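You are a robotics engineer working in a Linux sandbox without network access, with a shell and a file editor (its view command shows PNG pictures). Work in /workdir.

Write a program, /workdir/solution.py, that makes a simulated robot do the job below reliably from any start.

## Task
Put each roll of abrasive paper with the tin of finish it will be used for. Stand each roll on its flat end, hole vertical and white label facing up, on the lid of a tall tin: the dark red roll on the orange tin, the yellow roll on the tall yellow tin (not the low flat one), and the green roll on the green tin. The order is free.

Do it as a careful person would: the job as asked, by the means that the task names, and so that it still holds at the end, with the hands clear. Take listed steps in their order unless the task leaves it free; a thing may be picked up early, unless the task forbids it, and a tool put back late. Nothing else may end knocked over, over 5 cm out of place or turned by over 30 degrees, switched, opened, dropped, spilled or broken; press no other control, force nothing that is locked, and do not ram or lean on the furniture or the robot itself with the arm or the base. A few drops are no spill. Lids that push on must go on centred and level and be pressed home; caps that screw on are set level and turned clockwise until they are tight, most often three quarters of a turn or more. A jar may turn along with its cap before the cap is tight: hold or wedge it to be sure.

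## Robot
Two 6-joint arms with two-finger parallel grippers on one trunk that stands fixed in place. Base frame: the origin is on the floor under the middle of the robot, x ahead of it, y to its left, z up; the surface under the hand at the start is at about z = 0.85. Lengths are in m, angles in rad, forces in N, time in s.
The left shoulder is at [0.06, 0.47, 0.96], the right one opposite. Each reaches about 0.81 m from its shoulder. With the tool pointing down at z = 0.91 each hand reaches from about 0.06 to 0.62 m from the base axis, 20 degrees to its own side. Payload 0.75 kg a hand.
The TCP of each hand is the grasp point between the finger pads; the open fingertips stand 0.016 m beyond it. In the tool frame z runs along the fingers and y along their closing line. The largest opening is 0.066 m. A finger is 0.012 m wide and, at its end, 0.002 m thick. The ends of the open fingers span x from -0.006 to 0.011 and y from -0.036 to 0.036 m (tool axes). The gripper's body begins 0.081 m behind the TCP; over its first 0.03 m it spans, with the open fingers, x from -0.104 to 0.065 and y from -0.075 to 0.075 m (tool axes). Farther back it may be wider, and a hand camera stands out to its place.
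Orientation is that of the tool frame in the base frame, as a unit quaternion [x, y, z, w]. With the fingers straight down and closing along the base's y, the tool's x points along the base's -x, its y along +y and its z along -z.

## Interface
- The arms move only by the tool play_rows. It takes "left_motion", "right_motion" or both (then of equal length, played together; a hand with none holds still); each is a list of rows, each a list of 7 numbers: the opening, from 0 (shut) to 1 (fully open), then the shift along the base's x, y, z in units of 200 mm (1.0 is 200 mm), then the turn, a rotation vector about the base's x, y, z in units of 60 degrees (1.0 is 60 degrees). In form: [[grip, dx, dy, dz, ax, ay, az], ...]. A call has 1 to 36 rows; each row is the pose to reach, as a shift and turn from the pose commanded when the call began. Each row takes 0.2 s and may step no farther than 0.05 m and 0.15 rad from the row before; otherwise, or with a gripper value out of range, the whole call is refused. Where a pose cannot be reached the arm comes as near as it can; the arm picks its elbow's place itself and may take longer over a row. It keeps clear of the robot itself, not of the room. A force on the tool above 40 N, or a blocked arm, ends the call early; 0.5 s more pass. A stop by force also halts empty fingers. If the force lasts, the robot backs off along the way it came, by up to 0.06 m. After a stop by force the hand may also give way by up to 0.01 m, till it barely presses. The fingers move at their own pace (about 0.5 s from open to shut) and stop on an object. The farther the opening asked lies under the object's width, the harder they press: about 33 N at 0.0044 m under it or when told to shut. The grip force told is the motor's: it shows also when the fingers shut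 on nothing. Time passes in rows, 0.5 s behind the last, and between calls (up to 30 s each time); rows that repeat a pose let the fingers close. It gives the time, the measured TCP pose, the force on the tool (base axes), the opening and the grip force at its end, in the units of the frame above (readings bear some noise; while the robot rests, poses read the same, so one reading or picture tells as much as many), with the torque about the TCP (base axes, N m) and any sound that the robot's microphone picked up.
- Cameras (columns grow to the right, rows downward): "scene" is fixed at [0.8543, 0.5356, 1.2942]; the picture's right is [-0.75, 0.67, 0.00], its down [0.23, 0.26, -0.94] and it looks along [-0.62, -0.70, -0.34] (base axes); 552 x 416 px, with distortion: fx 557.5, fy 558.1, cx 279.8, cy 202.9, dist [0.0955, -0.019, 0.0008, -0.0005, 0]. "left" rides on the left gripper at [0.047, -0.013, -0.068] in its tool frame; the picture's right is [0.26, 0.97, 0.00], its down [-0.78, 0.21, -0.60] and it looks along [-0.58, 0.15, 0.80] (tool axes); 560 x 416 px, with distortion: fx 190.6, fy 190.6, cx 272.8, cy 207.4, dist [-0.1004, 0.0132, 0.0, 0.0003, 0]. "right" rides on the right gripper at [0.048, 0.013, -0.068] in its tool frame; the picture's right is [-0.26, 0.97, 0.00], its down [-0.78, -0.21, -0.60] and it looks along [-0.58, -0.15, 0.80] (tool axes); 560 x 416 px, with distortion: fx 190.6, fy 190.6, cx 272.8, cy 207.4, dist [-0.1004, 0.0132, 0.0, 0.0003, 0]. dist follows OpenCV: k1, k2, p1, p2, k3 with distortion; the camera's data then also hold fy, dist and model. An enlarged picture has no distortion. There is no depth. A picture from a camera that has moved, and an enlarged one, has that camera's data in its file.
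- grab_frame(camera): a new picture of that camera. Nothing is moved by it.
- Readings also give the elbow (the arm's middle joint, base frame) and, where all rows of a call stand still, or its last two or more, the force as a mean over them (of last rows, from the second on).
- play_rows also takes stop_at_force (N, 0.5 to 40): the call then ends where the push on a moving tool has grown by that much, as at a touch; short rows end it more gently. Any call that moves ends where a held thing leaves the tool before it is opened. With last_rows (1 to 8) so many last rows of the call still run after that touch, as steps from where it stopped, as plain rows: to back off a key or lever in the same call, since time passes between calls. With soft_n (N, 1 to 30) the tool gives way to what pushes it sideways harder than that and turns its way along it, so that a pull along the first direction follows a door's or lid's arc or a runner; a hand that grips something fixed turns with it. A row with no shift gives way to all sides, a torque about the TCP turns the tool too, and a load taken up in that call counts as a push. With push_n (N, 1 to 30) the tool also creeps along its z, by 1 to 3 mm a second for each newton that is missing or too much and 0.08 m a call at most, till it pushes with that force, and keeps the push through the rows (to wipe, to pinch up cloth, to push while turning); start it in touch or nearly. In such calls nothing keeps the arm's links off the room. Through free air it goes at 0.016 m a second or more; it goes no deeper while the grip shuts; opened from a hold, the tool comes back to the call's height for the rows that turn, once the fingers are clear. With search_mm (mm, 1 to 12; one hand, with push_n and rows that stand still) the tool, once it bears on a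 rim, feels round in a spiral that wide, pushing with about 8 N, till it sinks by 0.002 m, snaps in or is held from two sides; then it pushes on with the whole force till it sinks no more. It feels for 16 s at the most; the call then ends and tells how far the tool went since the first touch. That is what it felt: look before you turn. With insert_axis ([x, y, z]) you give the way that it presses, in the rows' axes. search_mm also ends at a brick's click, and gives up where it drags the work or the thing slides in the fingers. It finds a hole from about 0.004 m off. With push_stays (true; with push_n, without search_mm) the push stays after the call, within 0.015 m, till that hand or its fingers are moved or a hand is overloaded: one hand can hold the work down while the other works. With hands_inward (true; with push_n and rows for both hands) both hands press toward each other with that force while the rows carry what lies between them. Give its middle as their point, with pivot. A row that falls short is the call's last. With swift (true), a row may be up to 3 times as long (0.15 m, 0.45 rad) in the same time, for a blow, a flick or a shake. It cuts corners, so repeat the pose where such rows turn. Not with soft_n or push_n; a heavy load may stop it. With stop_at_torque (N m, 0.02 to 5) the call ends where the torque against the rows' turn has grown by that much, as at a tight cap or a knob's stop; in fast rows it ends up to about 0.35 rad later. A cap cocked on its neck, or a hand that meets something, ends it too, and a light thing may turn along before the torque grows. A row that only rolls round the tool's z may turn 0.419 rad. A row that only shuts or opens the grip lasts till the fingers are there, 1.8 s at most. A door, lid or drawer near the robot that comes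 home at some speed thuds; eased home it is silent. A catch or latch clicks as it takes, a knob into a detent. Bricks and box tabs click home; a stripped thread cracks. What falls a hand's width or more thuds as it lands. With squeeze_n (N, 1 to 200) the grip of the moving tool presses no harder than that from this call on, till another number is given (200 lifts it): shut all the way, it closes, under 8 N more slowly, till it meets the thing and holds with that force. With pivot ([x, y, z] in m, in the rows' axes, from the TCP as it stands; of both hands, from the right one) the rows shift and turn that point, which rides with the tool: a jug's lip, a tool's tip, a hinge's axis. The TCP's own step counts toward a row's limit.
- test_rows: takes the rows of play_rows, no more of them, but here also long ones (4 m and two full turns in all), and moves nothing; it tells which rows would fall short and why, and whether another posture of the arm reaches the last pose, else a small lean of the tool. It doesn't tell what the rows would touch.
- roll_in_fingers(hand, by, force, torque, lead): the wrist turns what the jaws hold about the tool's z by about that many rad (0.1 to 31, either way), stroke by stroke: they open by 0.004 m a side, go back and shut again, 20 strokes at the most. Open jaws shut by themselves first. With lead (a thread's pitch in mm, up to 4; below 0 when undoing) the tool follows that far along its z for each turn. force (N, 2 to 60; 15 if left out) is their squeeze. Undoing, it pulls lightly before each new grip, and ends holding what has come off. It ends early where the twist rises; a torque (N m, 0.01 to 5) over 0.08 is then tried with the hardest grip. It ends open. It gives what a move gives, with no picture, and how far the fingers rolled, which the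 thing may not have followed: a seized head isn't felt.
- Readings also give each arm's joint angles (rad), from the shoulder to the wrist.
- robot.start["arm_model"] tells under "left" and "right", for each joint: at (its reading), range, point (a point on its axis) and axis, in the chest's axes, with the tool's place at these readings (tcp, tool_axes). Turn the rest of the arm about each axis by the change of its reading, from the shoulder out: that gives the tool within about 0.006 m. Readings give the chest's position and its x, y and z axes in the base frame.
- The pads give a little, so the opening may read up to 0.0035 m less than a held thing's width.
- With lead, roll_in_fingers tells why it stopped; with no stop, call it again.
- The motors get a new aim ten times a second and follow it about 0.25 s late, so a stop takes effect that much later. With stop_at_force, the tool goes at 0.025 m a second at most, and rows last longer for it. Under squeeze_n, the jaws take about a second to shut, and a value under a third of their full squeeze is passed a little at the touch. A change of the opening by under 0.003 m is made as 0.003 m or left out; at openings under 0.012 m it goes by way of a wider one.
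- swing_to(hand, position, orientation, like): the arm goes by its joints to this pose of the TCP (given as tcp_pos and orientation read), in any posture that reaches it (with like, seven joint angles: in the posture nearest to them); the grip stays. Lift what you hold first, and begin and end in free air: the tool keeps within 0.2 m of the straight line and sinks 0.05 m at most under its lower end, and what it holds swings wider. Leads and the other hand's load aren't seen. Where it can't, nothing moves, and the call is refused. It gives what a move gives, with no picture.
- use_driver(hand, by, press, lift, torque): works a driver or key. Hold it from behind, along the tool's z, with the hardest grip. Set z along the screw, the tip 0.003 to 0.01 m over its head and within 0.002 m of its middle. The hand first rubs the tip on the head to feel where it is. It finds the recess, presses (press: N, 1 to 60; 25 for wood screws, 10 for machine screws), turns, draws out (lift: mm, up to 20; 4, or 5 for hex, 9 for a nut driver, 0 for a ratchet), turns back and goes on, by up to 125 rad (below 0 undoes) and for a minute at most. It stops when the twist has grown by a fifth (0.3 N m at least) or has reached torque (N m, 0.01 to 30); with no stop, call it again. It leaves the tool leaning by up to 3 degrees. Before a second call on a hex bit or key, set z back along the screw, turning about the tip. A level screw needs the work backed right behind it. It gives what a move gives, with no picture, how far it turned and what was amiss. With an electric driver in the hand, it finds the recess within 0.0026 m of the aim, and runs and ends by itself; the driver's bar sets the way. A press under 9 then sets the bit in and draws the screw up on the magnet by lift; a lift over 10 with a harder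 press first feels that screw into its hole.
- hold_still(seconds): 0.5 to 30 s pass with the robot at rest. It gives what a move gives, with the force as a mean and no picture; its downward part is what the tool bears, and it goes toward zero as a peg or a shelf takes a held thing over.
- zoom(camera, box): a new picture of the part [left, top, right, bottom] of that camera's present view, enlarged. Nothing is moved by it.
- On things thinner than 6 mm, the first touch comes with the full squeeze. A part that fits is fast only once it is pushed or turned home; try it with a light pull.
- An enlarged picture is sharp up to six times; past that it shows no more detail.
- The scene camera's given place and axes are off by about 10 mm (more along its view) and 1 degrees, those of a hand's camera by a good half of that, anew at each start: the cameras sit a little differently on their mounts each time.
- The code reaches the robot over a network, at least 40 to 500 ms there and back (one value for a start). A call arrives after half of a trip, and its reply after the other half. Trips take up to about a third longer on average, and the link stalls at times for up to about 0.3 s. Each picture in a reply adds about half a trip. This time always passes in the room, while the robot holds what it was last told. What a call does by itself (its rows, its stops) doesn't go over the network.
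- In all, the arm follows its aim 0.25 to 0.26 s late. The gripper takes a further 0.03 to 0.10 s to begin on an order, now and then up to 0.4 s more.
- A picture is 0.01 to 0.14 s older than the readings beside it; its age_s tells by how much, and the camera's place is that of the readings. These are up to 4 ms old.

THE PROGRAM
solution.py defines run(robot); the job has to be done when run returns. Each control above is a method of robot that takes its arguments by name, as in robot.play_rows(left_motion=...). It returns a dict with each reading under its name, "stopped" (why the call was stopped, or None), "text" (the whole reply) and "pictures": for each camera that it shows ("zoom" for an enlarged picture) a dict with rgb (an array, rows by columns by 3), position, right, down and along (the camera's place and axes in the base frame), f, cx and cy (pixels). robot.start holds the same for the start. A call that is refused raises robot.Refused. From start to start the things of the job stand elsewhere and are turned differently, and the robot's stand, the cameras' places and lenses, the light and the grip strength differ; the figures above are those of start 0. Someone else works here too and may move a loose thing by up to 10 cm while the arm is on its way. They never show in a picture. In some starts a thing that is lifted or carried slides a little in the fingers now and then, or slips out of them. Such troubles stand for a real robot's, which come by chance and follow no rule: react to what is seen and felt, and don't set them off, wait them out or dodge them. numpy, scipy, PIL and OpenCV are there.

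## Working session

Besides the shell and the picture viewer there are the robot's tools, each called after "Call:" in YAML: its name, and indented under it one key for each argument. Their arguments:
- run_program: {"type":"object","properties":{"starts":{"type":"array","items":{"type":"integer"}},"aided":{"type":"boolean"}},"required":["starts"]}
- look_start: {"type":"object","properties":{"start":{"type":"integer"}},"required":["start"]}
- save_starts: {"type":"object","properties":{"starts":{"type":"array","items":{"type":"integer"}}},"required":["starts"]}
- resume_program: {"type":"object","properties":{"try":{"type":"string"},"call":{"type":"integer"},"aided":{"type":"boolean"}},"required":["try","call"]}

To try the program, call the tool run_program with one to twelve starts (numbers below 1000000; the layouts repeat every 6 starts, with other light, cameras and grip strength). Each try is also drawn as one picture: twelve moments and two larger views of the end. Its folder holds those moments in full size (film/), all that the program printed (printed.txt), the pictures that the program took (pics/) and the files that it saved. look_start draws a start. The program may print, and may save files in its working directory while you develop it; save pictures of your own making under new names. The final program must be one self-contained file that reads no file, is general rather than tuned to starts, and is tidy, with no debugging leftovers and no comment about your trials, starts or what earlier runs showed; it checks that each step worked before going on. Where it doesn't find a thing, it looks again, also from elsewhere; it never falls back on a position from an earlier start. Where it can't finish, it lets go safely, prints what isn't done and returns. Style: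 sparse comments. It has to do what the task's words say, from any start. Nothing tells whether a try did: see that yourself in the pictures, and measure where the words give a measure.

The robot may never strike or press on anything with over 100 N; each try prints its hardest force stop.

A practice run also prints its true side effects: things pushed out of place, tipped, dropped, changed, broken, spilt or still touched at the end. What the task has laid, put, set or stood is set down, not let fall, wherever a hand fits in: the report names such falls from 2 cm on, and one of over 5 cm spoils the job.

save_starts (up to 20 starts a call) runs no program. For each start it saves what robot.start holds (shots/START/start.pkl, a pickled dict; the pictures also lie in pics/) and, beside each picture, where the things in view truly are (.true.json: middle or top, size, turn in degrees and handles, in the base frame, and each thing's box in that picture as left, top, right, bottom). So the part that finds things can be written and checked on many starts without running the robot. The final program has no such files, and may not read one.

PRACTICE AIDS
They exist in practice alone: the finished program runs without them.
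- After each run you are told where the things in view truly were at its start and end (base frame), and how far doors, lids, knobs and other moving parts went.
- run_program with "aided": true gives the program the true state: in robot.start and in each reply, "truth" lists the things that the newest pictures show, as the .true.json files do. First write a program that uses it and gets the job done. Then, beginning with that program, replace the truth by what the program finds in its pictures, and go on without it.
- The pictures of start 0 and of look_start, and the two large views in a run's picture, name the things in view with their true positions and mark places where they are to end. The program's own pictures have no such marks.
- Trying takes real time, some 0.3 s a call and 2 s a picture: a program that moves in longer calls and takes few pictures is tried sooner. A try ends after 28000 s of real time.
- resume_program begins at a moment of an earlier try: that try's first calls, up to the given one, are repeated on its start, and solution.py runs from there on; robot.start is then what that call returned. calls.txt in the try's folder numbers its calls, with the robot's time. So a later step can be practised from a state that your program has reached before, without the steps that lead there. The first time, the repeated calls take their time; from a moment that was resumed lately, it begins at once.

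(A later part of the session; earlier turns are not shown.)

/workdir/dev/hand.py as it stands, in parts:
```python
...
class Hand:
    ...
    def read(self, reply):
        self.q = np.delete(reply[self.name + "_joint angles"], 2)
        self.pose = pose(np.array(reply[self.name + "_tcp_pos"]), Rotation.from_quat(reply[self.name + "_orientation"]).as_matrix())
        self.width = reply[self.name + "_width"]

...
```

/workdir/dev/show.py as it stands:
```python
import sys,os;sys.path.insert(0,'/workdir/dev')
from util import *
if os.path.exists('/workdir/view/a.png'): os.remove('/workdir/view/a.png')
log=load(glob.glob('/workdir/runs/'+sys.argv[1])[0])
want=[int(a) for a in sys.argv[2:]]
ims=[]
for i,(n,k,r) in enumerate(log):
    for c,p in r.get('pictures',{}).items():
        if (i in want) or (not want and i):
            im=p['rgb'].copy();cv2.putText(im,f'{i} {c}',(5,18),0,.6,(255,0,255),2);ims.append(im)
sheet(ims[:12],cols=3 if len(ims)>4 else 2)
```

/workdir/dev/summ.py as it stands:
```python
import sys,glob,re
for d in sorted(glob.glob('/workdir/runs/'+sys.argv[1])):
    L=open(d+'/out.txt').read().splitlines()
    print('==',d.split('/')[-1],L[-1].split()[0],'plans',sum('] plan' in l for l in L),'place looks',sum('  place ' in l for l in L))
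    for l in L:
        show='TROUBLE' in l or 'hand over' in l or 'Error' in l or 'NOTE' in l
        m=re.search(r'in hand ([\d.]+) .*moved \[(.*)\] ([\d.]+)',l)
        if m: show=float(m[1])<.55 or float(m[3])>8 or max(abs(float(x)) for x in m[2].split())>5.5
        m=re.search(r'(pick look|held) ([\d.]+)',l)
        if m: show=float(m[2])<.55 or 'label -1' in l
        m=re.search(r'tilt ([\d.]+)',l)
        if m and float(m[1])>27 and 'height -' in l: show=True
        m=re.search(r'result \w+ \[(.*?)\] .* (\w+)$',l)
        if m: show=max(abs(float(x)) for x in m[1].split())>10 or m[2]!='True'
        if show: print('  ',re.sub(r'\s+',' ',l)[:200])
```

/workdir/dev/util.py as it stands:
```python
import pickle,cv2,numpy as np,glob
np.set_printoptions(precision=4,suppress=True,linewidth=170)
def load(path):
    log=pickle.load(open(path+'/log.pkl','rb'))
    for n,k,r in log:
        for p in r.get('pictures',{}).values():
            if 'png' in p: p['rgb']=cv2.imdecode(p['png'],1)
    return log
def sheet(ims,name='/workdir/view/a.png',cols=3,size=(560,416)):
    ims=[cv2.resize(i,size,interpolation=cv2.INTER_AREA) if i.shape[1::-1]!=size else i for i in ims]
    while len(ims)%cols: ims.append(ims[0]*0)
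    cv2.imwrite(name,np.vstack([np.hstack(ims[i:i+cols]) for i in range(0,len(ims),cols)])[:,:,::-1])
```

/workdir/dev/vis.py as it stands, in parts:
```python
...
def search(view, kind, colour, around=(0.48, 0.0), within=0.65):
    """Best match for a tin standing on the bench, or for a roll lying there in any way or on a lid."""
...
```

Call:
run_program:
  starts: [1001,2048,5003,10000,31415,77778,123457,271827,400001,654321,808080,999998]
  aided: false

```text
start 1001: the program ran to its end; ended at 177 s after 97 calls; force stops 0; side effects: none; picture: runs/018_start1001/film.png
truly, at the start (base frame, m): abrasive roll middle [0.4, -0.245, 0.901], turned -90.0 degrees; varnish tin middle [0.551, -0.212, 0.909], turned -99.0 degrees; abrasive roll middle [0.394, 0.134, 0.899], turned -89.0 degrees; shellac tin middle [0.563, 0.204, 0.909], turned 151.0 degrees; abrasive roll middle [0.4, -0.095, 0.901], turned -90.0 degrees; hard wax oil tin middle [0.538, -0.031, 0.909], turned -120.0 degrees; battery pack middle [0.4, -0.17, 0.885], turned -90.0 degrees; tape measure middle [0.45, 0.13, 0.883], turned -90.0 degrees; oak rail middle [0.57, -0.4, 0.865], turned -97.0 degrees; ash board middle [0.43, 0.45, 0.86], turned 0.0 degrees
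truly, at the end (base frame, m): abrasive roll middle [0.55, -0.209, 0.986], turned 2.0 degrees; varnish tin middle [0.551, -0.212, 0.909], turned -99.0 degrees; abrasive roll middle [0.563, 0.204, 0.986], turned 7.0 degrees; shellac tin middle [0.563, 0.204, 0.909], turned 152.0 degrees; abrasive roll middle [0.538, -0.033, 0.986], turned -150.0 degrees; hard wax oil tin middle [0.538, -0.031, 0.909], turned -120.0 degrees; ash board middle [0.43, 0.45, 0.86], turned 0.0 degrees; battery pack middle [0.4, -0.172, 0.885], turned -89.0 degrees; walnut board middle [0.38, -0.57, 0.861], turned -90.0 degrees; ash offcut middle [0.315, 0.59, 0.862], turned -60.0 degrees; oak rail middle [0.57, -0.4, 0.865], turned -97.0 degrees; tape measure middle [0.45, 0.13, 0.883], turned -90.0 degrees; right dowel middle [0.62, 0.36, 0.898], slid to 0.0 (shut 0.0, open 0.014); left dowel middle [0.62, 0.5, 0.898], slid to 0.0 (shut 0.0, open 0.014); dowelled rail middle [0.62, 0.43, 0.87], turned -90.0 degrees
truly, parts that move: right dowel slides from 0 (shut) to 14 (open) mm: 0 at the start, 0 to 0 on the way, 0 at the end; middle bench drawer slides from 0 (shut) to 360 (open) mm: 0 at the start, 0 to 0 on the way, 0 at the end; left dowel slides from 0 (shut) to 14 (open) mm: 0 at the start, 0 to 0 on the way, 0 at the end
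cpu 14

start 2048: the program ran to its end; ended at 191 s after 110 calls; force stops 0; side effects: none; picture: runs/018_start2048/film.png
truly, at the start (base frame, m): abrasive roll middle [0.35, -0.245, 0.901], turned -90.0 degrees; varnish tin middle [0.583, -0.201, 0.909], turned 4.0 degrees; abrasive roll middle [0.344, 0.134, 0.899], turned -89.0 degrees; shellac tin middle [0.533, 0.162, 0.909], turned -70.0 degrees; abrasive roll middle [0.35, -0.095, 0.901], turned -90.0 degrees; hard wax oil tin middle [0.502, -0.012, 0.909], turned -171.0 degrees; battery pack middle [0.35, -0.17, 0.885], turned -90.0 degrees; tape measure middle [0.4, 0.13, 0.883], turned -90.0 degrees; oak rail middle [0.52, -0.4, 0.865], turned -97.0 degrees; middle bench drawer middle [0.429, -0.075, 0.695], slid to 0.0 (shut 0.0, open 0.36); ash board middle [0.38, 0.45, 0.86], turned 0.0 degrees; right dowel middle [0.57, 0.36, 0.898], slid to 0.0 (shut 0.0, open 0.014); glue brush middle [0.62, -0.38, 0.857], turned -90.0 degrees
truly, at the end (base frame, m): abrasive roll middle [0.582, -0.199, 0.986], turned 11.0 degrees; varnish tin middle [0.583, -0.201, 0.909], turned 4.0 degrees; abrasive roll middle [0.532, 0.158, 0.986], turned 35.0 degrees; shellac tin middle [0.533, 0.162, 0.909], turned -70.0 degrees; abrasive roll middle [0.505, 0.001, 0.986], turned 179.0 degrees; hard wax oil tin middle [0.502, -0.012, 0.909], turned -171.0 degrees; ash board middle [0.38, 0.45, 0.86], turned 0.0 degrees; battery pack middle [0.35, -0.17, 0.885], turned -90.0 degrees; oak rail middle [0.52, -0.4, 0.865], turned -97.0 degrees; right dowel middle [0.57, 0.36, 0.898], slid to 0.0 (shut 0.0, open 0.014); walnut board middle [0.33, -0.57, 0.861], turned -90.0 degrees; tape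 measure middle [0.4, 0.13, 0.883], turned -90.0 degrees; ash offcut middle [0.265, 0.59, 0.862], turned -60.0 degrees; left dowel middle [0.57, 0.5, 0.898], slid to 0.0 (shut 0.0, open 0.014); dowelled rail middle [0.57, 0.43, 0.87], turned -90.0 degrees; walnut offcut middle [0.33, 0.62, 0.862], turned -90.0 degrees
truly, parts that move: middle bench drawer slides from 0 (shut) to 360 (open) mm: 0 at the start, 0 to 0 on the way, 0 at the end; right dowel slides from 0 (shut) to 14 (open) mm: 0 at the start, 0 to 0 on the way, 0 at the end; left dowel slides from 0 (shut) to 14 (open) mm: 0 at the start, 0 to 0 on the way, 0 at the end
cpu 17

start 5003: the program ran to its end; ended at 187 s after 115 calls; force stops 0; side effects: none; picture: runs/018_start5003/film.png
truly, at the start (base frame, m): abrasive roll middle [0.4, -0.245, 0.901], turned -90.0 degrees; varnish tin middle [0.551, -0.212, 0.909], turned -99.0 degrees; abrasive roll middle [0.394, 0.134, 0.899], turned -89.0 degrees; shellac tin middle [0.563, 0.204, 0.909], turned 152.0 degrees; abrasive roll middle [0.4, -0.095, 0.901], turned -90.0 degrees; hard wax oil tin middle [0.538, -0.031, 0.909], turned -120.0 degrees; battery pack middle [0.4, -0.17, 0.885], turned -90.0 degrees; tape measure middle [0.45, 0.13, 0.883], turned -90.0 degrees; middle bench drawer middle [0.479, -0.075, 0.695], slid to 0.0 (shut 0.0, open 0.36)
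truly, at the end (base frame, m): abrasive roll middle [0.65, -0.19, 0.986], turned 33.0 degrees; varnish tin middle [0.647, -0.185, 0.909], turned -103.0 degrees; abrasive roll middle [0.561, 0.206, 0.986], turned 8.0 degrees; shellac tin middle [0.563, 0.204, 0.909], turned 152.0 degrees; abrasive roll middle [0.538, -0.036, 0.986], turned -163.0 degrees; hard wax oil tin middle [0.538, -0.031, 0.909], turned -120.0 degrees; ash board middle [0.43, 0.45, 0.86], turned 0.0 degrees; battery pack middle [0.4, -0.17, 0.885], turned -90.0 degrees; walnut board middle [0.38, -0.57, 0.861], turned -90.0 degrees; ash offcut middle [0.315, 0.59, 0.862], turned -60.0 degrees; oak rail middle [0.57, -0.4, 0.865], turned -97.0 degrees; tape measure middle [0.45, 0.13, 0.883], turned -90.0 degrees; right dowel middle [0.62, 0.36, 0.898], slid to 0.0 (shut 0.0, open 0.014); walnut offcut middle [0.38, 0.62, 0.862], turned -90.0 degrees; left dowel middle [0.62, 0.5, 0.898], slid to 0.0 (shut 0.0, open 0.014); dowelled rail middle [0.62, 0.43, 0.87], turned -90.0 degrees
truly, parts that move: middle bench drawer slides from 0 (shut) to 360 (open) mm: 0 at the start, 0 to 0 on the way, 0 at the end; right dowel slides from 0 (shut) to 14 (open) mm: 0 at the start, 0 to 0 on the way, 0 at the end; left dowel slides from 0 (shut) to 14 (open) mm: 0 at the start, 0 to 0 on the way, 0 at the end
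cpu 17

start 10000: the program ran to its end; ended at 158 s after 101 calls; force stops 0; side effects: none; picture: runs/018_start10000/film.png
truly, at the start (base frame, m): abrasive roll middle [0.35, -0.245, 0.901], turned -90.0 degrees; varnish tin middle [0.496, -0.206, 0.909], turned 120.0 degrees; abrasive roll middle [0.344, 0.134, 0.899], turned -89.0 degrees; shellac tin middle [0.523, 0.168, 0.909], turned -144.0 degrees; abrasive roll middle [0.35, -0.095, 0.901], turned -90.0 degrees; hard wax oil tin middle [0.49, -0.031, 0.909], turned -60.0 degrees; battery pack middle [0.35, -0.17, 0.885], turned -90.0 degrees; tape measure middle [0.4, 0.13, 0.883], turned -90.0 degrees; middle bench drawer middle [0.429, -0.075, 0.695], slid to 0.0 (shut 0.0, open 0.36); oak rail middle [0.52, -0.4, 0.865], turned -97.0 degrees
truly, at the end (base frame, m): abrasive roll middle [0.494, -0.201, 0.986], turned 5.0 degrees; varnish tin middle [0.496, -0.206, 0.909], turned 120.0 degrees; abrasive roll middle [0.527, 0.173, 0.986], turned 29.0 degrees; shellac tin middle [0.523, 0.168, 0.909], turned -144.0 degrees; abrasive roll middle [0.49, -0.029, 0.986], turned 170.0 degrees; hard wax oil tin middle [0.49, -0.031, 0.909], turned -60.0 degrees; ash board middle [0.38, 0.45, 0.86], turned 0.0 degrees; battery pack middle [0.35, -0.17, 0.885], turned -90.0 degrees; oak rail middle [0.52, -0.4, 0.865], turned -97.0 degrees; right dowel middle [0.57, 0.36, 0.898], slid to 0.0 (shut 0.0, open 0.014); walnut board middle [0.33, -0.57, 0.861], turned -90.0 degrees; tape measure middle [0.4, 0.13, 0.883], turned -90.0 degrees; left dowel middle [0.57, 0.5, 0.898], slid to 0.0 (shut 0.0, open 0.014); dowelled rail middle [0.57, 0.43, 0.87], turned -90.0 degrees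; glue brush middle [0.62, -0.38, 0.857], turned -90.0 degrees; wood shaving middle [0.49, -0.6, 0.852], turned -128.0 degrees
truly, parts that move: middle bench drawer slides from 0 (shut) to 360 (open) mm: 0 at the start, 0 to 0 on the way, 0 at the end; right dowel slides from 0 (shut) to 14 (open) mm: 0 at the start, 0 to 0 on the way, 0 at the end; left dowel slides from 0 (shut) to 14 (open) mm: 0 at the start, 0 to 0 on the way, 0 at the end
cpu 17

start 31415: the program ran to its end; ended at 181 s after 108 calls; force stops 0; side effects: none; picture: runs/018_start31415/film.png
truly, at the start (base frame, m): abrasive roll middle [0.4, -0.245, 0.901], turned -90.0 degrees; varnish tin middle [0.551, -0.212, 0.909], turned -99.0 degrees; abrasive roll middle [0.394, 0.134, 0.899], turned -89.0 degrees; shellac tin middle [0.563, 0.204, 0.909], turned 151.0 degrees; abrasive roll middle [0.4, -0.095, 0.901], turned -90.0 degrees; hard wax oil tin middle [0.538, -0.031, 0.909], turned -120.0 degrees; battery pack middle [0.4, -0.17, 0.885], turned -90.0 degrees; tape measure middle [0.45, 0.13, 0.883], turned -90.0 degrees; oak rail middle [0.57, -0.4, 0.865], turned -97.0 degrees; middle bench drawer middle [0.479, -0.075, 0.695], slid to 0.0 (shut 0.0, open 0.36)
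truly, at the end (base frame, m): abrasive roll middle [0.554, -0.211, 0.986], turned 18.0 degrees; varnish tin middle [0.551, -0.212, 0.909], turned -99.0 degrees; abrasive roll middle [0.559, 0.199, 0.986], turned 13.0 degrees; shellac tin middle [0.563, 0.204, 0.909], turned 152.0 degrees; abrasive roll middle [0.541, -0.032, 0.986], turned -180.0 degrees; hard wax oil tin middle [0.538, -0.031, 0.909], turned -120.0 degrees; ash board middle [0.43, 0.45, 0.86], turned 0.0 degrees; battery pack middle [0.4, -0.17, 0.885], turned -90.0 degrees; walnut board middle [0.38, -0.57, 0.861], turned -90.0 degrees; ash offcut middle [0.315, 0.59, 0.862], turned -60.0 degrees; oak rail middle [0.57, -0.4, 0.865], turned -97.0 degrees; tape measure middle [0.45, 0.13, 0.883], turned -90.0 degrees; right dowel middle [0.62, 0.36, 0.898], slid to 0.0 (shut 0.0, open 0.014); walnut offcut middle [0.38, 0.62, 0.862], turned -90.0 degrees; left dowel middle [0.62, 0.5, 0.898], slid to 0.0 (shut 0.0, open 0.014); dowelled rail middle [0.62, 0.43, 0.87], turned -90.0 degrees
truly, parts that move: middle bench drawer slides from 0 (shut) to 360 (open) mm: 0 at the start, 0 to 0 on the way, 0 at the end; right dowel slides from 0 (shut) to 14 (open) mm: 0 at the start, 0 to 0 on the way, 0 at the end; left dowel slides from 0 (shut) to 14 (open) mm: 0 at the start, 0 to 0 on the way, 0 at the end
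cpu 20

start 77778: the program ran to its end; ended at 183 s after 98 calls; force stops 0; side effects: none; picture: runs/018_start77778/film.png
truly, at the start (base frame, m): abrasive roll middle [0.35, -0.245, 0.901], turned -90.0 degrees; varnish tin middle [0.502, -0.19, 0.909], turned -56.0 degrees; abrasive roll middle [0.344, 0.134, 0.899], turned -89.0 degrees; shellac tin middle [0.542, 0.175, 0.909], turned 67.0 degrees; abrasive roll middle [0.35, -0.095, 0.901], turned -90.0 degrees; hard wax oil tin middle [0.538, -0.011, 0.909], turned -168.0 degrees; battery pack middle [0.35, -0.17, 0.885], turned -90.0 degrees; tape measure middle [0.4, 0.13, 0.883], turned -90.0 degrees; oak rail middle [0.52, -0.4, 0.865], turned -97.0 degrees; middle bench drawer middle [0.429, -0.075, 0.695], slid to 0.0 (shut 0.0, open 0.36); glue brush middle [0.62, -0.38, 0.857], turned -90.0 degrees
truly, at the end (base frame, m): abrasive roll middle [0.503, -0.189, 0.986], turned 2.0 degrees; varnish tin middle [0.502, -0.19, 0.909], turned -56.0 degrees; abrasive roll middle [0.543, 0.178, 0.986], turned 32.0 degrees; shellac tin middle [0.542, 0.175, 0.909], turned 67.0 degrees; abrasive roll middle [0.537, -0.013, 0.986], turned -163.0 degrees; hard wax oil tin middle [0.538, -0.011, 0.909], turned -168.0 degrees; ash board middle [0.38, 0.45, 0.86], turned 0.0 degrees; battery pack middle [0.35, -0.17, 0.885], turned -90.0 degrees; oak rail middle [0.52, -0.4, 0.865], turned -97.0 degrees; right dowel middle [0.57, 0.36, 0.898], slid to 0.0 (shut 0.0, open 0.014); walnut board middle [0.33, -0.57, 0.861], turned -90.0 degrees; tape measure middle [0.4, 0.13, 0.883], turned -90.0 degrees; left dowel middle [0.57, 0.5, 0.898], slid to 0.0 (shut 0.0, open 0.014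); ash offcut middle [0.265, 0.59, 0.862], turned -60.0 degrees; dowelled rail middle [0.57, 0.43, 0.87], turned -90.0 degrees; walnut offcut middle [0.33, 0.62, 0.862], turned -90.0 degrees
truly, parts that move: middle bench drawer slides from 0 (shut) to 360 (open) mm: 0 at the start, 0 to 0 on the way, 0 at the end; left dowel slides from 0 (shut) to 14 (open) mm: 0 at the start, 0 to 0 on the way, 0 at the end; right dowel slides from 0 (shut) to 14 (open) mm: 0 at the start, 0 to 0 on the way, 0 at the end
cpu 17

start 123457: the program ran to its end; ended at 182 s after 107 calls; force stops 0; side effects: none; picture: runs/018_start123457/film.png
truly, at the start (base frame, m): abrasive roll middle [0.4, -0.145, 0.901], turned -90.0 degrees; varnish tin middle [0.557, -0.126, 0.909], turned -86.0 degrees; abrasive roll middle [0.394, 0.234, 0.899], turned -89.0 degrees; shellac tin middle [0.553, 0.286, 0.909], turned -172.0 degrees; abrasive roll middle [0.4, 0.005, 0.901], turned -90.0 degrees; hard wax oil tin middle [0.579, 0.075, 0.909], turned 32.0 degrees; battery pack middle [0.4, -0.07, 0.885], turned -90.0 degrees; tape measure middle [0.45, 0.23, 0.883], turned -90.0 degrees; oak rail middle [0.57, -0.3, 0.865], turned -97.0 degrees; walnut board middle [0.38, -0.47, 0.861], turned -90.0 degrees
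truly, at the end (base frame, m): abrasive roll middle [0.558, -0.125, 0.986], turned -19.0 degrees; varnish tin middle [0.557, -0.126, 0.909], turned -85.0 degrees; abrasive roll middle [0.551, 0.284, 0.986], turned 26.0 degrees; shellac tin middle [0.553, 0.286, 0.909], turned -172.0 degrees; abrasive roll middle [0.58, 0.072, 0.986], turned -154.0 degrees; hard wax oil tin middle [0.579, 0.075, 0.909], turned 32.0 degrees; walnut board middle [0.38, -0.47, 0.861], turned -90.0 degrees; tape measure middle [0.45, 0.23, 0.883], turned -90.0 degrees; ash board middle [0.43, 0.55, 0.86], turned 0.0 degrees; oak rail middle [0.57, -0.3, 0.865], turned -97.0 degrees; right dowel middle [0.62, 0.46, 0.898], slid to 0.0 (shut 0.0, open 0.014); battery pack middle [0.4, -0.07, 0.885], turned -90.0 degrees; dowelled rail middle [0.62, 0.53, 0.87], turned -90.0 degrees
truly, parts that move: right dowel slides from 0 (shut) to 14 (open) mm: 0 at the start, 0 to 0 on the way, 0 at the end; left dowel slides from 0 (shut) to 14 (open) mm: 0 at the start, 0 to 0 on the way, 0 at the end
cpu 15

start 271827: the program ran to its end; ended at 161 s after 101 calls; force stops 0; side effects: none; picture: runs/018_start271827/film.png
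truly, at the start (base frame, m): abrasive roll middle [0.4, -0.195, 0.901], turned -90.0 degrees; varnish tin middle [0.599, -0.148, 0.909], turned -126.0 degrees; abrasive roll middle [0.394, 0.184, 0.899], turned -89.0 degrees; shellac tin middle [0.546, 0.261, 0.909], turned -102.0 degrees; abrasive roll middle [0.4, -0.045, 0.901], turned -90.0 degrees; hard wax oil tin middle [0.628, 0.025, 0.909], turned -179.0 degrees; battery pack middle [0.4, -0.12, 0.885], turned -90.0 degrees; tape measure middle [0.45, 0.18, 0.883], turned -90.0 degrees; ash board middle [0.43, 0.5, 0.86], turned 0.0 degrees; right dowel middle [0.62, 0.41, 0.898], slid to 0.0 (shut 0.0, open 0.014); oak rail middle [0.57, -0.35, 0.865], turned -97.0 degrees
truly, at the end (base frame, m): abrasive roll middle [0.597, -0.15, 0.986], turned -14.0 degrees; varnish tin middle [0.599, -0.148, 0.909], turned -126.0 degrees; abrasive roll middle [0.549, 0.263, 0.986], turned 18.0 degrees; shellac tin middle [0.546, 0.261, 0.909], turned -102.0 degrees; abrasive roll middle [0.632, 0.024, 0.986], turned -154.0 degrees; hard wax oil tin middle [0.628, 0.025, 0.909], turned -179.0 degrees; ash board middle [0.43, 0.5, 0.86], turned 0.0 degrees; walnut board middle [0.38, -0.52, 0.861], turned -90.0 degrees; tape measure middle [0.45, 0.18, 0.883], turned -90.0 degrees; battery pack middle [0.4, -0.12, 0.885], turned -90.0 degrees; oak rail middle [0.57, -0.35, 0.865], turned -97.0 degrees; right dowel middle [0.62, 0.41, 0.898], slid to 0.0 (shut 0.0, open 0.014); wood shaving middle [0.54, -0.55, 0.852], turned -128.0 degrees; dowelled rail middle [0.62, 0.48, 0.87], turned -90.0 degrees
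truly, parts that move: right dowel slides from 0 (shut) to 14 (open) mm: 0 at the start, 0 to 0 on the way, 0 at the end; middle bench drawer slides from 0 (shut) to 360 (open) mm: 0 at the start, 0 to 0 on the way, 0 at the end; left dowel slides from 0 (shut) to 14 (open) mm: 0 at the start, 0 to 0 on the way, 0 at the end
cpu 14

start 400001: the program ran to its end; ended at 192 s after 102 calls; force stops 0; side effects: none; picture: runs/018_start400001/film.png
truly, at the start (base frame, m): abrasive roll middle [0.4, -0.245, 0.901], turned -90.0 degrees; varnish tin middle [0.551, -0.212, 0.909], turned -99.0 degrees; abrasive roll middle [0.394, 0.134, 0.899], turned -89.0 degrees; shellac tin middle [0.563, 0.204, 0.909], turned 151.0 degrees; abrasive roll middle [0.4, -0.095, 0.901], turned -90.0 degrees; hard wax oil tin middle [0.538, -0.031, 0.909], turned -120.0 degrees; battery pack middle [0.4, -0.17, 0.885], turned -90.0 degrees; tape measure middle [0.45, 0.13, 0.883], turned -90.0 degrees; ash board middle [0.43, 0.45, 0.86], turned 0.0 degrees
truly, at the end (base frame, m): abrasive roll middle [0.547, -0.214, 0.986], turned 4.0 degrees; varnish tin middle [0.551, -0.212, 0.909], turned -99.0 degrees; abrasive roll middle [0.558, 0.198, 0.986], turned 19.0 degrees; shellac tin middle [0.563, 0.204, 0.909], turned 152.0 degrees; abrasive roll middle [0.535, -0.039, 0.986], turned -166.0 degrees; hard wax oil tin middle [0.538, -0.031, 0.909], turned -120.0 degrees; ash board middle [0.43, 0.45, 0.86], turned 0.0 degrees; battery pack middle [0.4, -0.17, 0.885], turned -90.0 degrees; walnut board middle [0.38, -0.57, 0.861], turned -90.0 degrees; ash offcut middle [0.315, 0.59, 0.862], turned -60.0 degrees; tape measure middle [0.45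, 0.13, 0.883], turned -90.0 degrees; oak rail middle [0.57, -0.4, 0.865], turned -97.0 degrees; right dowel middle [0.62, 0.36, 0.898], slid to 0.0 (shut 0.0, open 0.014); walnut offcut middle [0.38, 0.62, 0.862], turned -90.0 degrees; left dowel middle [0.62, 0.5, 0.898], slid to 0.0 (shut 0.0, open 0.014); dowelled rail middle [0.62, 0.43, 0.87], turned -90.0 degrees
truly, parts that move: right dowel slides from 0 (shut) to 14 (open) mm: 0 at the start, 0 to 0 on the way, 0 at the end; middle bench drawer slides from 0 (shut) to 360 (open) mm: 0 at the start, 0 to 0 on the way, 0 at the end; left dowel slides from 0 (shut) to 14 (open) mm: 0 at the start, 0 to 0 on the way, 0 at the end
cpu 16

start 654321: the program ran to its end; ended at 161 s after 98 calls; force stops 0; side effects: none; picture: runs/018_start654321/film.png
truly, at the start (base frame, m): abrasive roll middle [0.4, -0.195, 0.901], turned -90.0 degrees; varnish tin middle [0.599, -0.148, 0.909], turned -126.0 degrees; abrasive roll middle [0.394, 0.184, 0.899], turned -89.0 degrees; shellac tin middle [0.546, 0.261, 0.909], turned -102.0 degrees; abrasive roll middle [0.4, -0.045, 0.901], turned -90.0 degrees; hard wax oil tin middle [0.628, 0.025, 0.909], turned -179.0 degrees; battery pack middle [0.4, -0.12, 0.885], turned -90.0 degrees; tape measure middle [0.45, 0.18, 0.883], turned -90.0 degrees; oak rail middle [0.57, -0.35, 0.865], turned -97.0 degrees
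truly, at the end (base frame, m): abrasive roll middle [0.597, -0.15, 0.986], turned -18.0 degrees; varnish tin middle [0.599, -0.148, 0.909], turned -126.0 degrees; abrasive roll middle [0.553, 0.259, 0.986], turned 23.0 degrees; shellac tin middle [0.546, 0.261, 0.909], turned -102.0 degrees; abrasive roll middle [0.631, 0.024, 0.986], turned -175.0 degrees; hard wax oil tin middle [0.628, 0.025, 0.909], turned -179.0 degrees; ash board middle [0.43, 0.5, 0.86], turned 0.0 degrees; walnut board middle [0.38, -0.52, 0.861], turned -90.0 degrees; tape measure middle [0.45, 0.18, 0.883], turned -90.0 degrees; battery pack middle [0.4, -0.12, 0.885], turned -90.0 degrees; oak rail middle [0.57, -0.35, 0.865], turned -97.0 degrees; right dowel middle [0.62, 0.41, 0.898], slid to 0.0 (shut 0.0, open 0.014); ash offcut middle [0.315, 0.64, 0.862], turned -60.0 degrees; dowelled rail middle [0.62, 0.48, 0.87], turned -90.0 degrees; walnut offcut middle [0.38, 0.67, 0.862], turned -90.0 degrees; left dowel middle [0.62, 0.55, 0.898], slid to 0.0 (shut 0.0, open 0.014)
truly, parts that move: right dowel slides from 0 (shut) to 14 (open) mm: 0 at the start, 0 to 0 on the way, 0 at the end; middle bench drawer slides from 0 (shut) to 360 (open) mm: 0 at the start, 0 to 0 on the way, 0 at the end; left dowel slides from 0 (shut) to 14 (open) mm: 0 at the start, 0 to 0 on the way, 0 at the end
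cpu 14

start 808080: the program ran to its end; ended at 168 s after 105 calls; force stops 0; side effects: none; picture: runs/018_start808080/film.png
truly, at the start (base frame, m): abrasive roll middle [0.35, -0.245, 0.901], turned -90.0 degrees; varnish tin middle [0.502, -0.19, 0.909], turned -56.0 degrees; abrasive roll middle [0.344, 0.134, 0.899], turned -89.0 degrees; shellac tin middle [0.542, 0.175, 0.909], turned 67.0 degrees; abrasive roll middle [0.35, -0.095, 0.901], turned -90.0 degrees; hard wax oil tin middle [0.538, -0.011, 0.909], turned -168.0 degrees; battery pack middle [0.35, -0.17, 0.885], turned -90.0 degrees; tape measure middle [0.4, 0.13, 0.883], turned -90.0 degrees; oak rail middle [0.52, -0.4, 0.865], turned -97.0 degrees; middle bench drawer middle [0.429, -0.075, 0.695], slid to 0.0 (shut 0.0, open 0.36); ash board middle [0.38, 0.45, 0.86], turned 0.0 degrees; glue brush middle [0.62, -0.38, 0.857], turned -90.0 degrees; right dowel middle [0.57, 0.36, 0.898], slid to 0.0 (shut 0.0, open 0.014)
truly, at the end (base frame, m): abrasive roll middle [0.503, -0.191, 0.986], turned 14.0 degrees; varnish tin middle [0.502, -0.19, 0.909], turned -56.0 degrees; abrasive roll middle [0.544, 0.175, 0.986], turned 34.0 degrees; shellac tin middle [0.542, 0.175, 0.909], turned 67.0 degrees; abrasive roll middle [0.538, -0.012, 0.986], turned -168.0 degrees; hard wax oil tin middle [0.538, -0.011, 0.909], turned -168.0 degrees; ash board middle [0.38, 0.45, 0.86], turned 0.0 degrees; battery pack middle [0.35, -0.17, 0.885], turned -90.0 degrees; oak rail middle [0.52, -0.4, 0.865], turned -97.0 degrees; right dowel middle [0.57, 0.36, 0.898], slid to 0.0 (shut 0.0, open 0.014); walnut board middle [0.33, -0.57, 0.861], turned -90.0 degrees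; tape measure middle [0.4, 0.13, 0.883], turned -90.0 degrees; ash offcut middle [0.265, 0.59, 0.862], turned -60.0 degrees; left dowel middle [0.57, 0.5, 0.898], slid to 0.0 (shut 0.0, open 0.014); dowelled rail middle [0.57, 0.43, 0.87], turned -90.0 degrees; walnut offcut middle [0.33, 0.62, 0.862], turned -90.0 degrees
truly, parts that move: middle bench drawer slides from 0 (shut) to 360 (open) mm: 0 at the start, 0 to 0 on the way, 0 at the end; right dowel slides from 0 (shut) to 14 (open) mm: 0 at the start, 0 to 0 on the way, 0 at the end; left dowel slides from 0 (shut) to 14 (open) mm: 0 at the start, 0 to 0 on the way, 0 at the end
cpu 16

start 999998: the program ran to its end; ended at 205 s after 107 calls; force stops 0; side effects: none; picture: runs/018_start999998/film.png
truly, at the start (base frame, m): abrasive roll middle [0.35, -0.245, 0.901], turned -90.0 degrees; varnish tin middle [0.583, -0.201, 0.909], turned 4.0 degrees; abrasive roll middle [0.344, 0.134, 0.899], turned -89.0 degrees; shellac tin middle [0.533, 0.162, 0.909], turned -70.0 degrees; abrasive roll middle [0.35, -0.095, 0.901], turned -90.0 degrees; hard wax oil tin middle [0.502, -0.012, 0.909], turned -171.0 degrees; battery pack middle [0.35, -0.17, 0.885], turned -90.0 degrees; tape measure middle [0.4, 0.13, 0.883], turned -90.0 degrees; ash board middle [0.38, 0.45, 0.86], turned 0.0 degrees; middle bench drawer middle [0.429, -0.075, 0.695], slid to 0.0 (shut 0.0, open 0.36); right dowel middle [0.57, 0.36, 0.898], slid to 0.0 (shut 0.0, open 0.014); oak rail middle [0.52, -0.4, 0.865], turned -97.0 degrees
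truly, at the end (base frame, m): abrasive roll middle [0.581, -0.2, 0.986], turned 4.0 degrees; varnish tin middle [0.583, -0.201, 0.909], turned 4.0 degrees; abrasive roll middle [0.533, 0.16, 0.986], turned 40.0 degrees; shellac tin middle [0.533, 0.162, 0.909], turned -70.0 degrees; abrasive roll middle [0.502, -0.012, 0.986], turned -173.0 degrees; hard wax oil tin middle [0.502, -0.012, 0.909], turned -171.0 degrees; ash board middle [0.38, 0.45, 0.86], turned 0.0 degrees; battery pack middle [0.35, -0.17, 0.885], turned -90.0 degrees; oak rail middle [0.52, -0.4, 0.865], turned -97.0 degrees; right dowel middle [0.57, 0.36, 0.898], slid to 0.0 (shut 0.0, open 0.014); walnut board middle [0.33, -0.57, 0.861], turned -90.0 degrees; tape measure middle [0.4, 0.13, 0.883], turned -90.0 degrees; left dowel middle [0.57, 0.5, 0.898], slid to 0.0 (shut 0.0, open 0.014); ash offcut middle [0.265, 0.59, 0.862], turned -60.0 degrees; dowelled rail middle [0.57, 0.43, 0.87], turned -90.0 degrees; walnut offcut middle [0.33, 0.62, 0.862], turned -90.0 degrees
truly, parts that move: middle bench drawer slides from 0 (shut) to 360 (open) mm: 0 at the start, 0 to 0 on the way, 0 at the end; right dowel slides from 0 (shut) to 14 (open) mm: 0 at the start, 0 to 0 on the way, 0 at the end; left dowel slides from 0 (shut) to 14 (open) mm: 0 at the start, 0 to 0 on the way, 0 at the end
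cpu 15
```

```bash
cd /workdir; python3 dev/summ.py '018*' | cut -c1-150; echo; grep -vE "'yellow'\)|'green'\)" runs/018_start5003/out.txt | sed -E 's/  +/ /g' | awk -F'[][]' '$2>=33 && $2<=80' | cut -c1-140; echo; grep -vE "'yellow'\)|'red'\)" runs/018_start2048/out.txt | sed -E 's/  +/ /g' | awk -F'[][]' '$2>=16 && $2<=45' | cut -c1-140
```

```text
== 018_start10000 [99] plans 3 place looks 9
== 018_start1001 [95] plans 3 place looks 9
== 018_start123457 [104] plans 3 place looks 11
== 018_start2048 [107] plans 3 place looks 9
   [39] result green [ 3.4 13.3 0. ] -3 [-0. 0.02 1. ] True
   [103] result green [ 3.9 13. 0. ] 1 [ 0.01 -0. 1. ] True
== 018_start271827 [99] plans 3 place looks 9
== 018_start31415 [105] plans 3 place looks 9
== 018_start400001 [100] plans 3 place looks 9
   [97] result green [ -2.9 -10.8 0. ] 3 [ 0.01 -0.02 1. ] True
== 018_start5003 [113] plans 3 place looks 10
   [60] TROUBLE bring ('red',) the place for the roll isn't where it was seen
== 018_start654321 [96] plans 3 place looks 9
== 018_start77778 [96] plans 3 place looks 9
== 018_start808080 [103] plans 3 place looks 9
== 018_start999998 [105] plans 3 place looks 9

[34] in hand 0.95 width 0.0252 moved [ 0. 0. -0.] 0.1
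[35] find ('tin', 'red') 0.64 [ 0.56 -0.2 0.85] [-0.01 -0.06 1. ]
[35] held 0.96 [ 8.4 -0. 5.3] [-0.226 0.171 0.959] [-0.236 0.207 0.949]
[35] raw height 13.1 None
[35] place height 13.1 miss 1.1 landed False tilt 18.3 [ 0.88 0.63 0.95 -0.46 0.84 -2.26]
[37] in hand 0.94 width 0.0252 moved [ 0. 0.1 -0.1] 0.5
[38] find ('tin', 'red') 0.65 [ 0.561 -0.2 0.846] [-0.01 -0.06 1. ]
[38] held 0.97 [8.2 1.3 5.1] [-0.23 0.188 0.955] [-0.24 0.233 0.943]
[38] raw height -1.6 -0.009
[38] place height -1.6 miss 3.3 landed True tilt 19.4 [ 0.88 0.64 1. -0.49 0.77 -2.22]
[44] find ('tin', 'red') 0.79 [ 0.547 -0.208 0.883] [-0.02 -0.06 1. ]
[44] result green [ 1.3 -1.4 0. ] 1 [0.02 0.04 1. ] True
[46] find ('tin', 'red') 0.0 [0. 0. 0.] [0. 0. 1.]
[46] find ('roll', 'red') 0.94 [ 0.407 -0.244 0.908] [-0.04 -0.8 0.6 ]
[46] plan red right cost 0.18 load [-0.004 -0.036 0.016] [ 0.3 0. -0.96] [ 0.15 0.11 1.83 0.71 1.36 -0.92] [] 0.96
[48] pick look 0.91 [ 0.4039 -0.2426 0.9068] [-0.031 -0.807 0.59 ] label 1.0
[49] at [ 1. -0.4 -34.2]
[50] pick look 0.91 [ 0.4036 -0.2439 0.9058] [-0.033 -0.807 0.59 ] label 1.0
[51] at [ 0.4 -1.1 -11.3]
[52] pick look 0.92 [ 0.4034 -0.2447 0.9054] [-0.035 -0.808 0.589] label 1.0
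[53] at [ 0.8 -0.1 0.4]
[54] width 0.0252
[56] in hand 0.95 width 0.0252 moved [ 2.1 -0.8 -1.6] 2.1
[56] deliver 0.0 0.0
[58] in hand 0.94 width 0.0248 moved [ 0.3 -0.1 1.1] 2.6
[60] find ('tin', 'red') 0.6 [ 0.649 -0.184 0.909] [0. 0.01 1. ]
[60] held 0.94 [2.3 1.9 4. ] [-0.042 0.102 0.994] [-0.01 0.039 0.999]
[60] TROUBLE bring ('red',) the place for the roll isn't where it was seen
[61] deliver 1.32 0.44
[64] in hand 0.95 width 0.0248 moved [ 0.2 0.3 -0. ] 0.5
[66] find ('tin', 'red') 0.6 [ 0.652 -0.191 0.902] [-0.01 0. 1. ]
[66] held 0.86 [-0.3 2.8 3. ] [-0.317 -0.088 0.944] [-0.289 -0.137 0.948]
[66] raw height 54.9 None
[66] place height 54.9 miss 36.7 landed False tilt 18.9 [ 0.46 0.47 1.04 -0.16 1.06 -2.56]
[68] in hand 0.95 width 0.0248 moved [ 0. -0.1 -0. ] 0.1
[69] find ('tin', 'red') 0.6 [ 0.651 -0.19 0.905] [-0.02 0.01 1. ]
[69] held 0.86 [-0.8 3.3 0.8] [-0.295 -0.136 0.946] [-0.27 -0.186 0.945]
[69] raw height 6.9 None
[69] place height 6.9 miss 2.8 landed False tilt 18.6 [ 0.41 0.6 0.97 -0.09 1. -2.58]
[71] in hand 0.95 width 0.0248 moved [ 0. -0.1 -0. ] 0.2
[72] find ('tin', 'red') 0.6 [ 0.651 -0.19 0.904] [-0.02 0.01 1. ]
[72] held 0.89 [-1.2 3.7 1.2] [-0.322 -0.162 0.933] [-0.298 -0.207 0.932]
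[72] raw height 6.6 -0.009
[72] place height 3.0 miss 6.3 landed True tilt 20.8 [ 0.41 0.58 1.01 -0.08 0.93 -2.58]
[78] find ('tin', 'red') 0.75 [ 0.644 -0.183 0.91 ] [ 0.02 -0.04 1. ]
[78] find ('roll', 'red') 0.86 [ 0.65 -0.19 0.986] [ 0.03 -0.04 1. ]
[78] result red [ 4.1 -5.3 0. ] 1 [ 0.01 -0.01 1. ] True
[78] plan yellow left cost 0.31 load [-0.006 -0.036 0.018] [ 0.42 0. -0.91] [ 0.91 0.03 1.88 -0.35 0.95 1.03] [] 0.94

[16] pick look 0.84 [ 0.3507 -0.0929 0.9002] [-0.014 0.788 0.616] label 1.0
[18] at [-1. 0.9 -0.9]
[19] width 0.0258
[21] in hand 0.9 width 0.0258 moved [2. 0.6 0.3] 1.9
[21] deliver 0.22 0.22
[23] in hand 0.95 width 0.0255 moved [0.1 0. 0.6] 1.5
[25] find ('tin', 'green') 0.67 [0.501 0.005 0.882] [0.04 0.05 1. ]
[25] held 0.89 [-1.1 1.2 -3.6] [-0.074 0.086 0.994] [-0.053 0.041 0.998]
[25] raw height 63.0 None
[25] place height 63.0 miss 33.9 landed False tilt 0.0 [ 0.87 0.48 1.03 -0.28 1.06 -2.58]
[29] in hand 0.97 width 0.0255 moved [-0.1 0.1 0.1] 0.0
[30] find ('tin', 'green') 0.64 [ 0.502 -0.012 0.905] [0.01 0. 1. ]
[30] held 0.93 [-0.9 -0.3 -4. ] [0.015 0.084 0.996] [0.031 0.036 0.999]
[30] raw height 5.4 None
[30] place height 5.4 miss 5.7 landed False tilt 4.4 [ 0.81 0.63 0.92 -0.21 1.1 -2.61]
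[32] in hand 0.95 width 0.0255 moved [-0.2 -0.1 -0.3] 0.9
[33] find ('tin', 'green') 0.68 [ 0.502 -0.012 0.904] [0.01 0. 1. ]
[33] held 0.9 [-0.7 -0.7 -4. ] [0.003 0.095 0.996] [0.024 0.049 0.999]
[33] raw height 6.3 -0.009
[33] place height 3.0 miss 7.6 landed True tilt 5.0 [ 0.82 0.63 0.92 -0.22 1.06 -2.6 ]
[39] find ('tin', 'green') 0.66 [ 0.503 -0.011 0.903] [0.01 0.01 1. ]
[39] find ('roll', 'green') 0.78 [0.507 0.001 0.982] [0.01 0.03 1. ]
[39] result green [ 3.4 13.3 0. ] -3 [-0. 0.02 1. ] True
[39] plan red right cost 0.36 load [-0.006 -0.036 0.018] [ 0.42 0. -0.91] [ 0.28 -0.09 2.04 0.57 1.23 -1.21] [] 0.99
[42] pick look 0.93 [ 0.3501 -0.2449 0.8983] [ 0.001 -0.791 0.612] label 1.0
[43] at [ 0.1 -0.9 -35.9]
[44] pick look 0.94 [ 0.3498 -0.2445 0.8988] [-0.003 -0.793 0.609] label 1.0
[45] at [ 0.1 -0.5 -13.1]
```

View /workdir/runs/018_start5003/film.png

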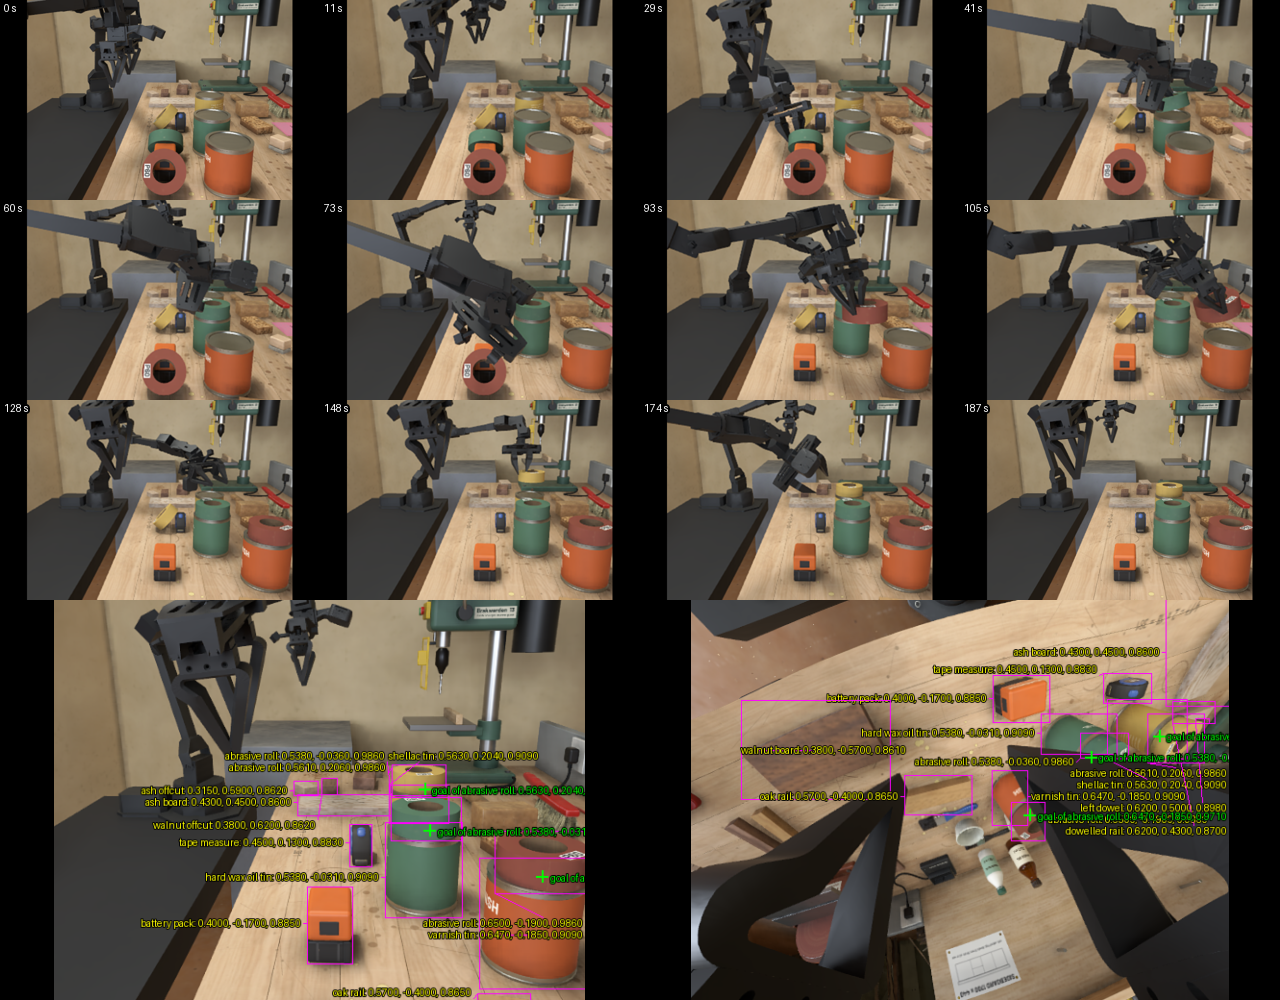

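```bash
cd /workdir; python3 - <<'E'
import glob,re,numpy as np
rows=[]
for d in sorted(glob.glob('runs/01[678]*')):
    L=open(d+'/out.txt').read().splitlines();raw=None;last=None
    for l in L:
        m=re.search(r'raw height (\S+)',l)
        if m: raw=float(m[1])
        m=re.search(r'miss (\S+) landed True tilt (\S+)',l)
        if m: last=(raw,float(m[1]),float(m[2]))
        m=re.search(r'result \w+ \[(.*?)\]',l)
        if m and last: rows.append((*last,np.linalg.norm([float(x) for x in m[1].split()])));last=None
r=np.array(rows);print(len(r));print('pct raw,miss,tilt,off\n',np.percentile(r,[5,50,90,97,100],axis=0).round(1))
print(r[np.argsort(-r[:,3])[:10]].round(1))
print('miss>5.5',(r[:,1]>5.5).sum(), r[r[:,1]>5.5].round(1))
sc={}
for d in sorted(glob.glob('runs/01[78]*')):
    for l in open(d+'/out.txt'):
        m=re.search(r"find \('tin', '(\w+)'\) (\S+)",l)
        if m: sc.setdefault((d,m[1]),[]).append(float(m[2]))
print(sorted((round(np.percentile(v,80),2),k[0][9:],k[1]) for k,v in sc.items())[:8])
E
```

```text
85
pct raw,miss,tilt,off
 [[-2.6  0.5  0.4  1. ]
 [-0.6  1.6  2.1  2.7]
 [ 2.8  3.7 23.   7.4]
 [ 5.1  6.  28.9  8.4]
 [ 6.6  7.6 30.1 13.7]]
[[ 6.3  7.6  5.  13.7]
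 [-0.6  2.2 29.1 13.3]
 [-2.3  0.9 25.4  8.7]
 [ 2.   1.   5.6  8.2]
 [-2.4  0.2 23.1  7.6]
 [ 3.   0.9  0.5  7.6]
 [ 5.2  3.9  1.9  7.6]
 [ 5.1  3.7  1.8  7.5]
 [-2.5  2.5  0.3  7.4]
 [-1.7  6.   1.2  7.4]]
miss>5.5 4 [[-0.2  6.   1.4  4.7]
 [ 6.3  7.6  5.  13.7]
 [-1.7  6.   1.2  7.4]
 [ 6.6  6.3 20.8  6.7]]
[(np.float64(0.63), 'start2048', 'yellow'), (np.float64(0.71), 'start2048', 'red'), (np.float64(0.71), 'start999998', 'yellow'), (np.float64(0.73), 'start31415', 'green'), (np.float64(0.73), 'start400001', 'red'), (np.float64(0.74), 'start28', 'red'), (np.float64(0.74), 'start29', 'green'), (np.float64(0.74), 'start35', 'red')]
```

```bash
cd /workdir; python3 - <<'E'
import glob,re,numpy as np
sc={}
for d in sorted(glob.glob('runs/01[1678]*')):
    for l in open(d+'/out.txt'):
        m=re.search(r"find \('(\w+)', '(\w+)'\) (\S+)",l)
        if m: sc.setdefault((d[9:],m[1],m[2]),[]).append(float(m[3]))
for kind in('tin','roll'):
  for mx,k,v in sorted((max(v),k,v) for k,v in sc.items() if k[1]==kind)[:5]: print(mx,k,[x for x in v if x>0])
E
python3 dev/show.py '018_start2048' 3 7 25 30
```

```text
0.77 ('start14', 'tin', 'yellow') [0.74, 0.36, 0.18, 0.15, 0.41, 0.3, 0.09, 0.77, 0.76, 0.77, 0.77, 0.51, 0.33, 0.71]
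0.77 ('start26', 'tin', 'yellow') [0.76, 0.72, 0.3, 0.16, 0.5, 0.15, 0.3, 0.76, 0.75, 0.76, 0.77, 0.43, 0.35, 0.73]
0.77 ('start28', 'tin', 'red') [0.67, 0.73, 0.58, 0.64, 0.62, 0.62, 0.73, 0.74, 0.74, 0.77, 0.75, 0.7, 0.41]
0.77 ('start400001', 'tin', 'red') [0.74, 0.71, 0.67, 0.68, 0.69, 0.7, 0.37, 0.77, 0.76, 0.75, 0.69, 0.68, 0.42]
0.77 ('start77778', 'tin', 'yellow') [0.71, 0.64, 0.75, 0.38, 0.48, 0.44, 0.55, 0.73, 0.73, 0.74, 0.77, 0.74]
0.86 ('start271827', 'roll', 'yellow') [0.86, 0.42, 0.86, 0.85]
0.86 ('start33', 'roll', 'yellow') [0.86, 0.42, 0.82, 0.82]
0.86 ('start77778', 'roll', 'red') [0.85, 0.78, 0.86]
0.87 ('start14', 'roll', 'green') [0.74, 0.87, 0.86, 0.87]
0.88 ('start123457', 'roll', 'yellow') [0.88, 0.37, 0.82, 0.81]
```

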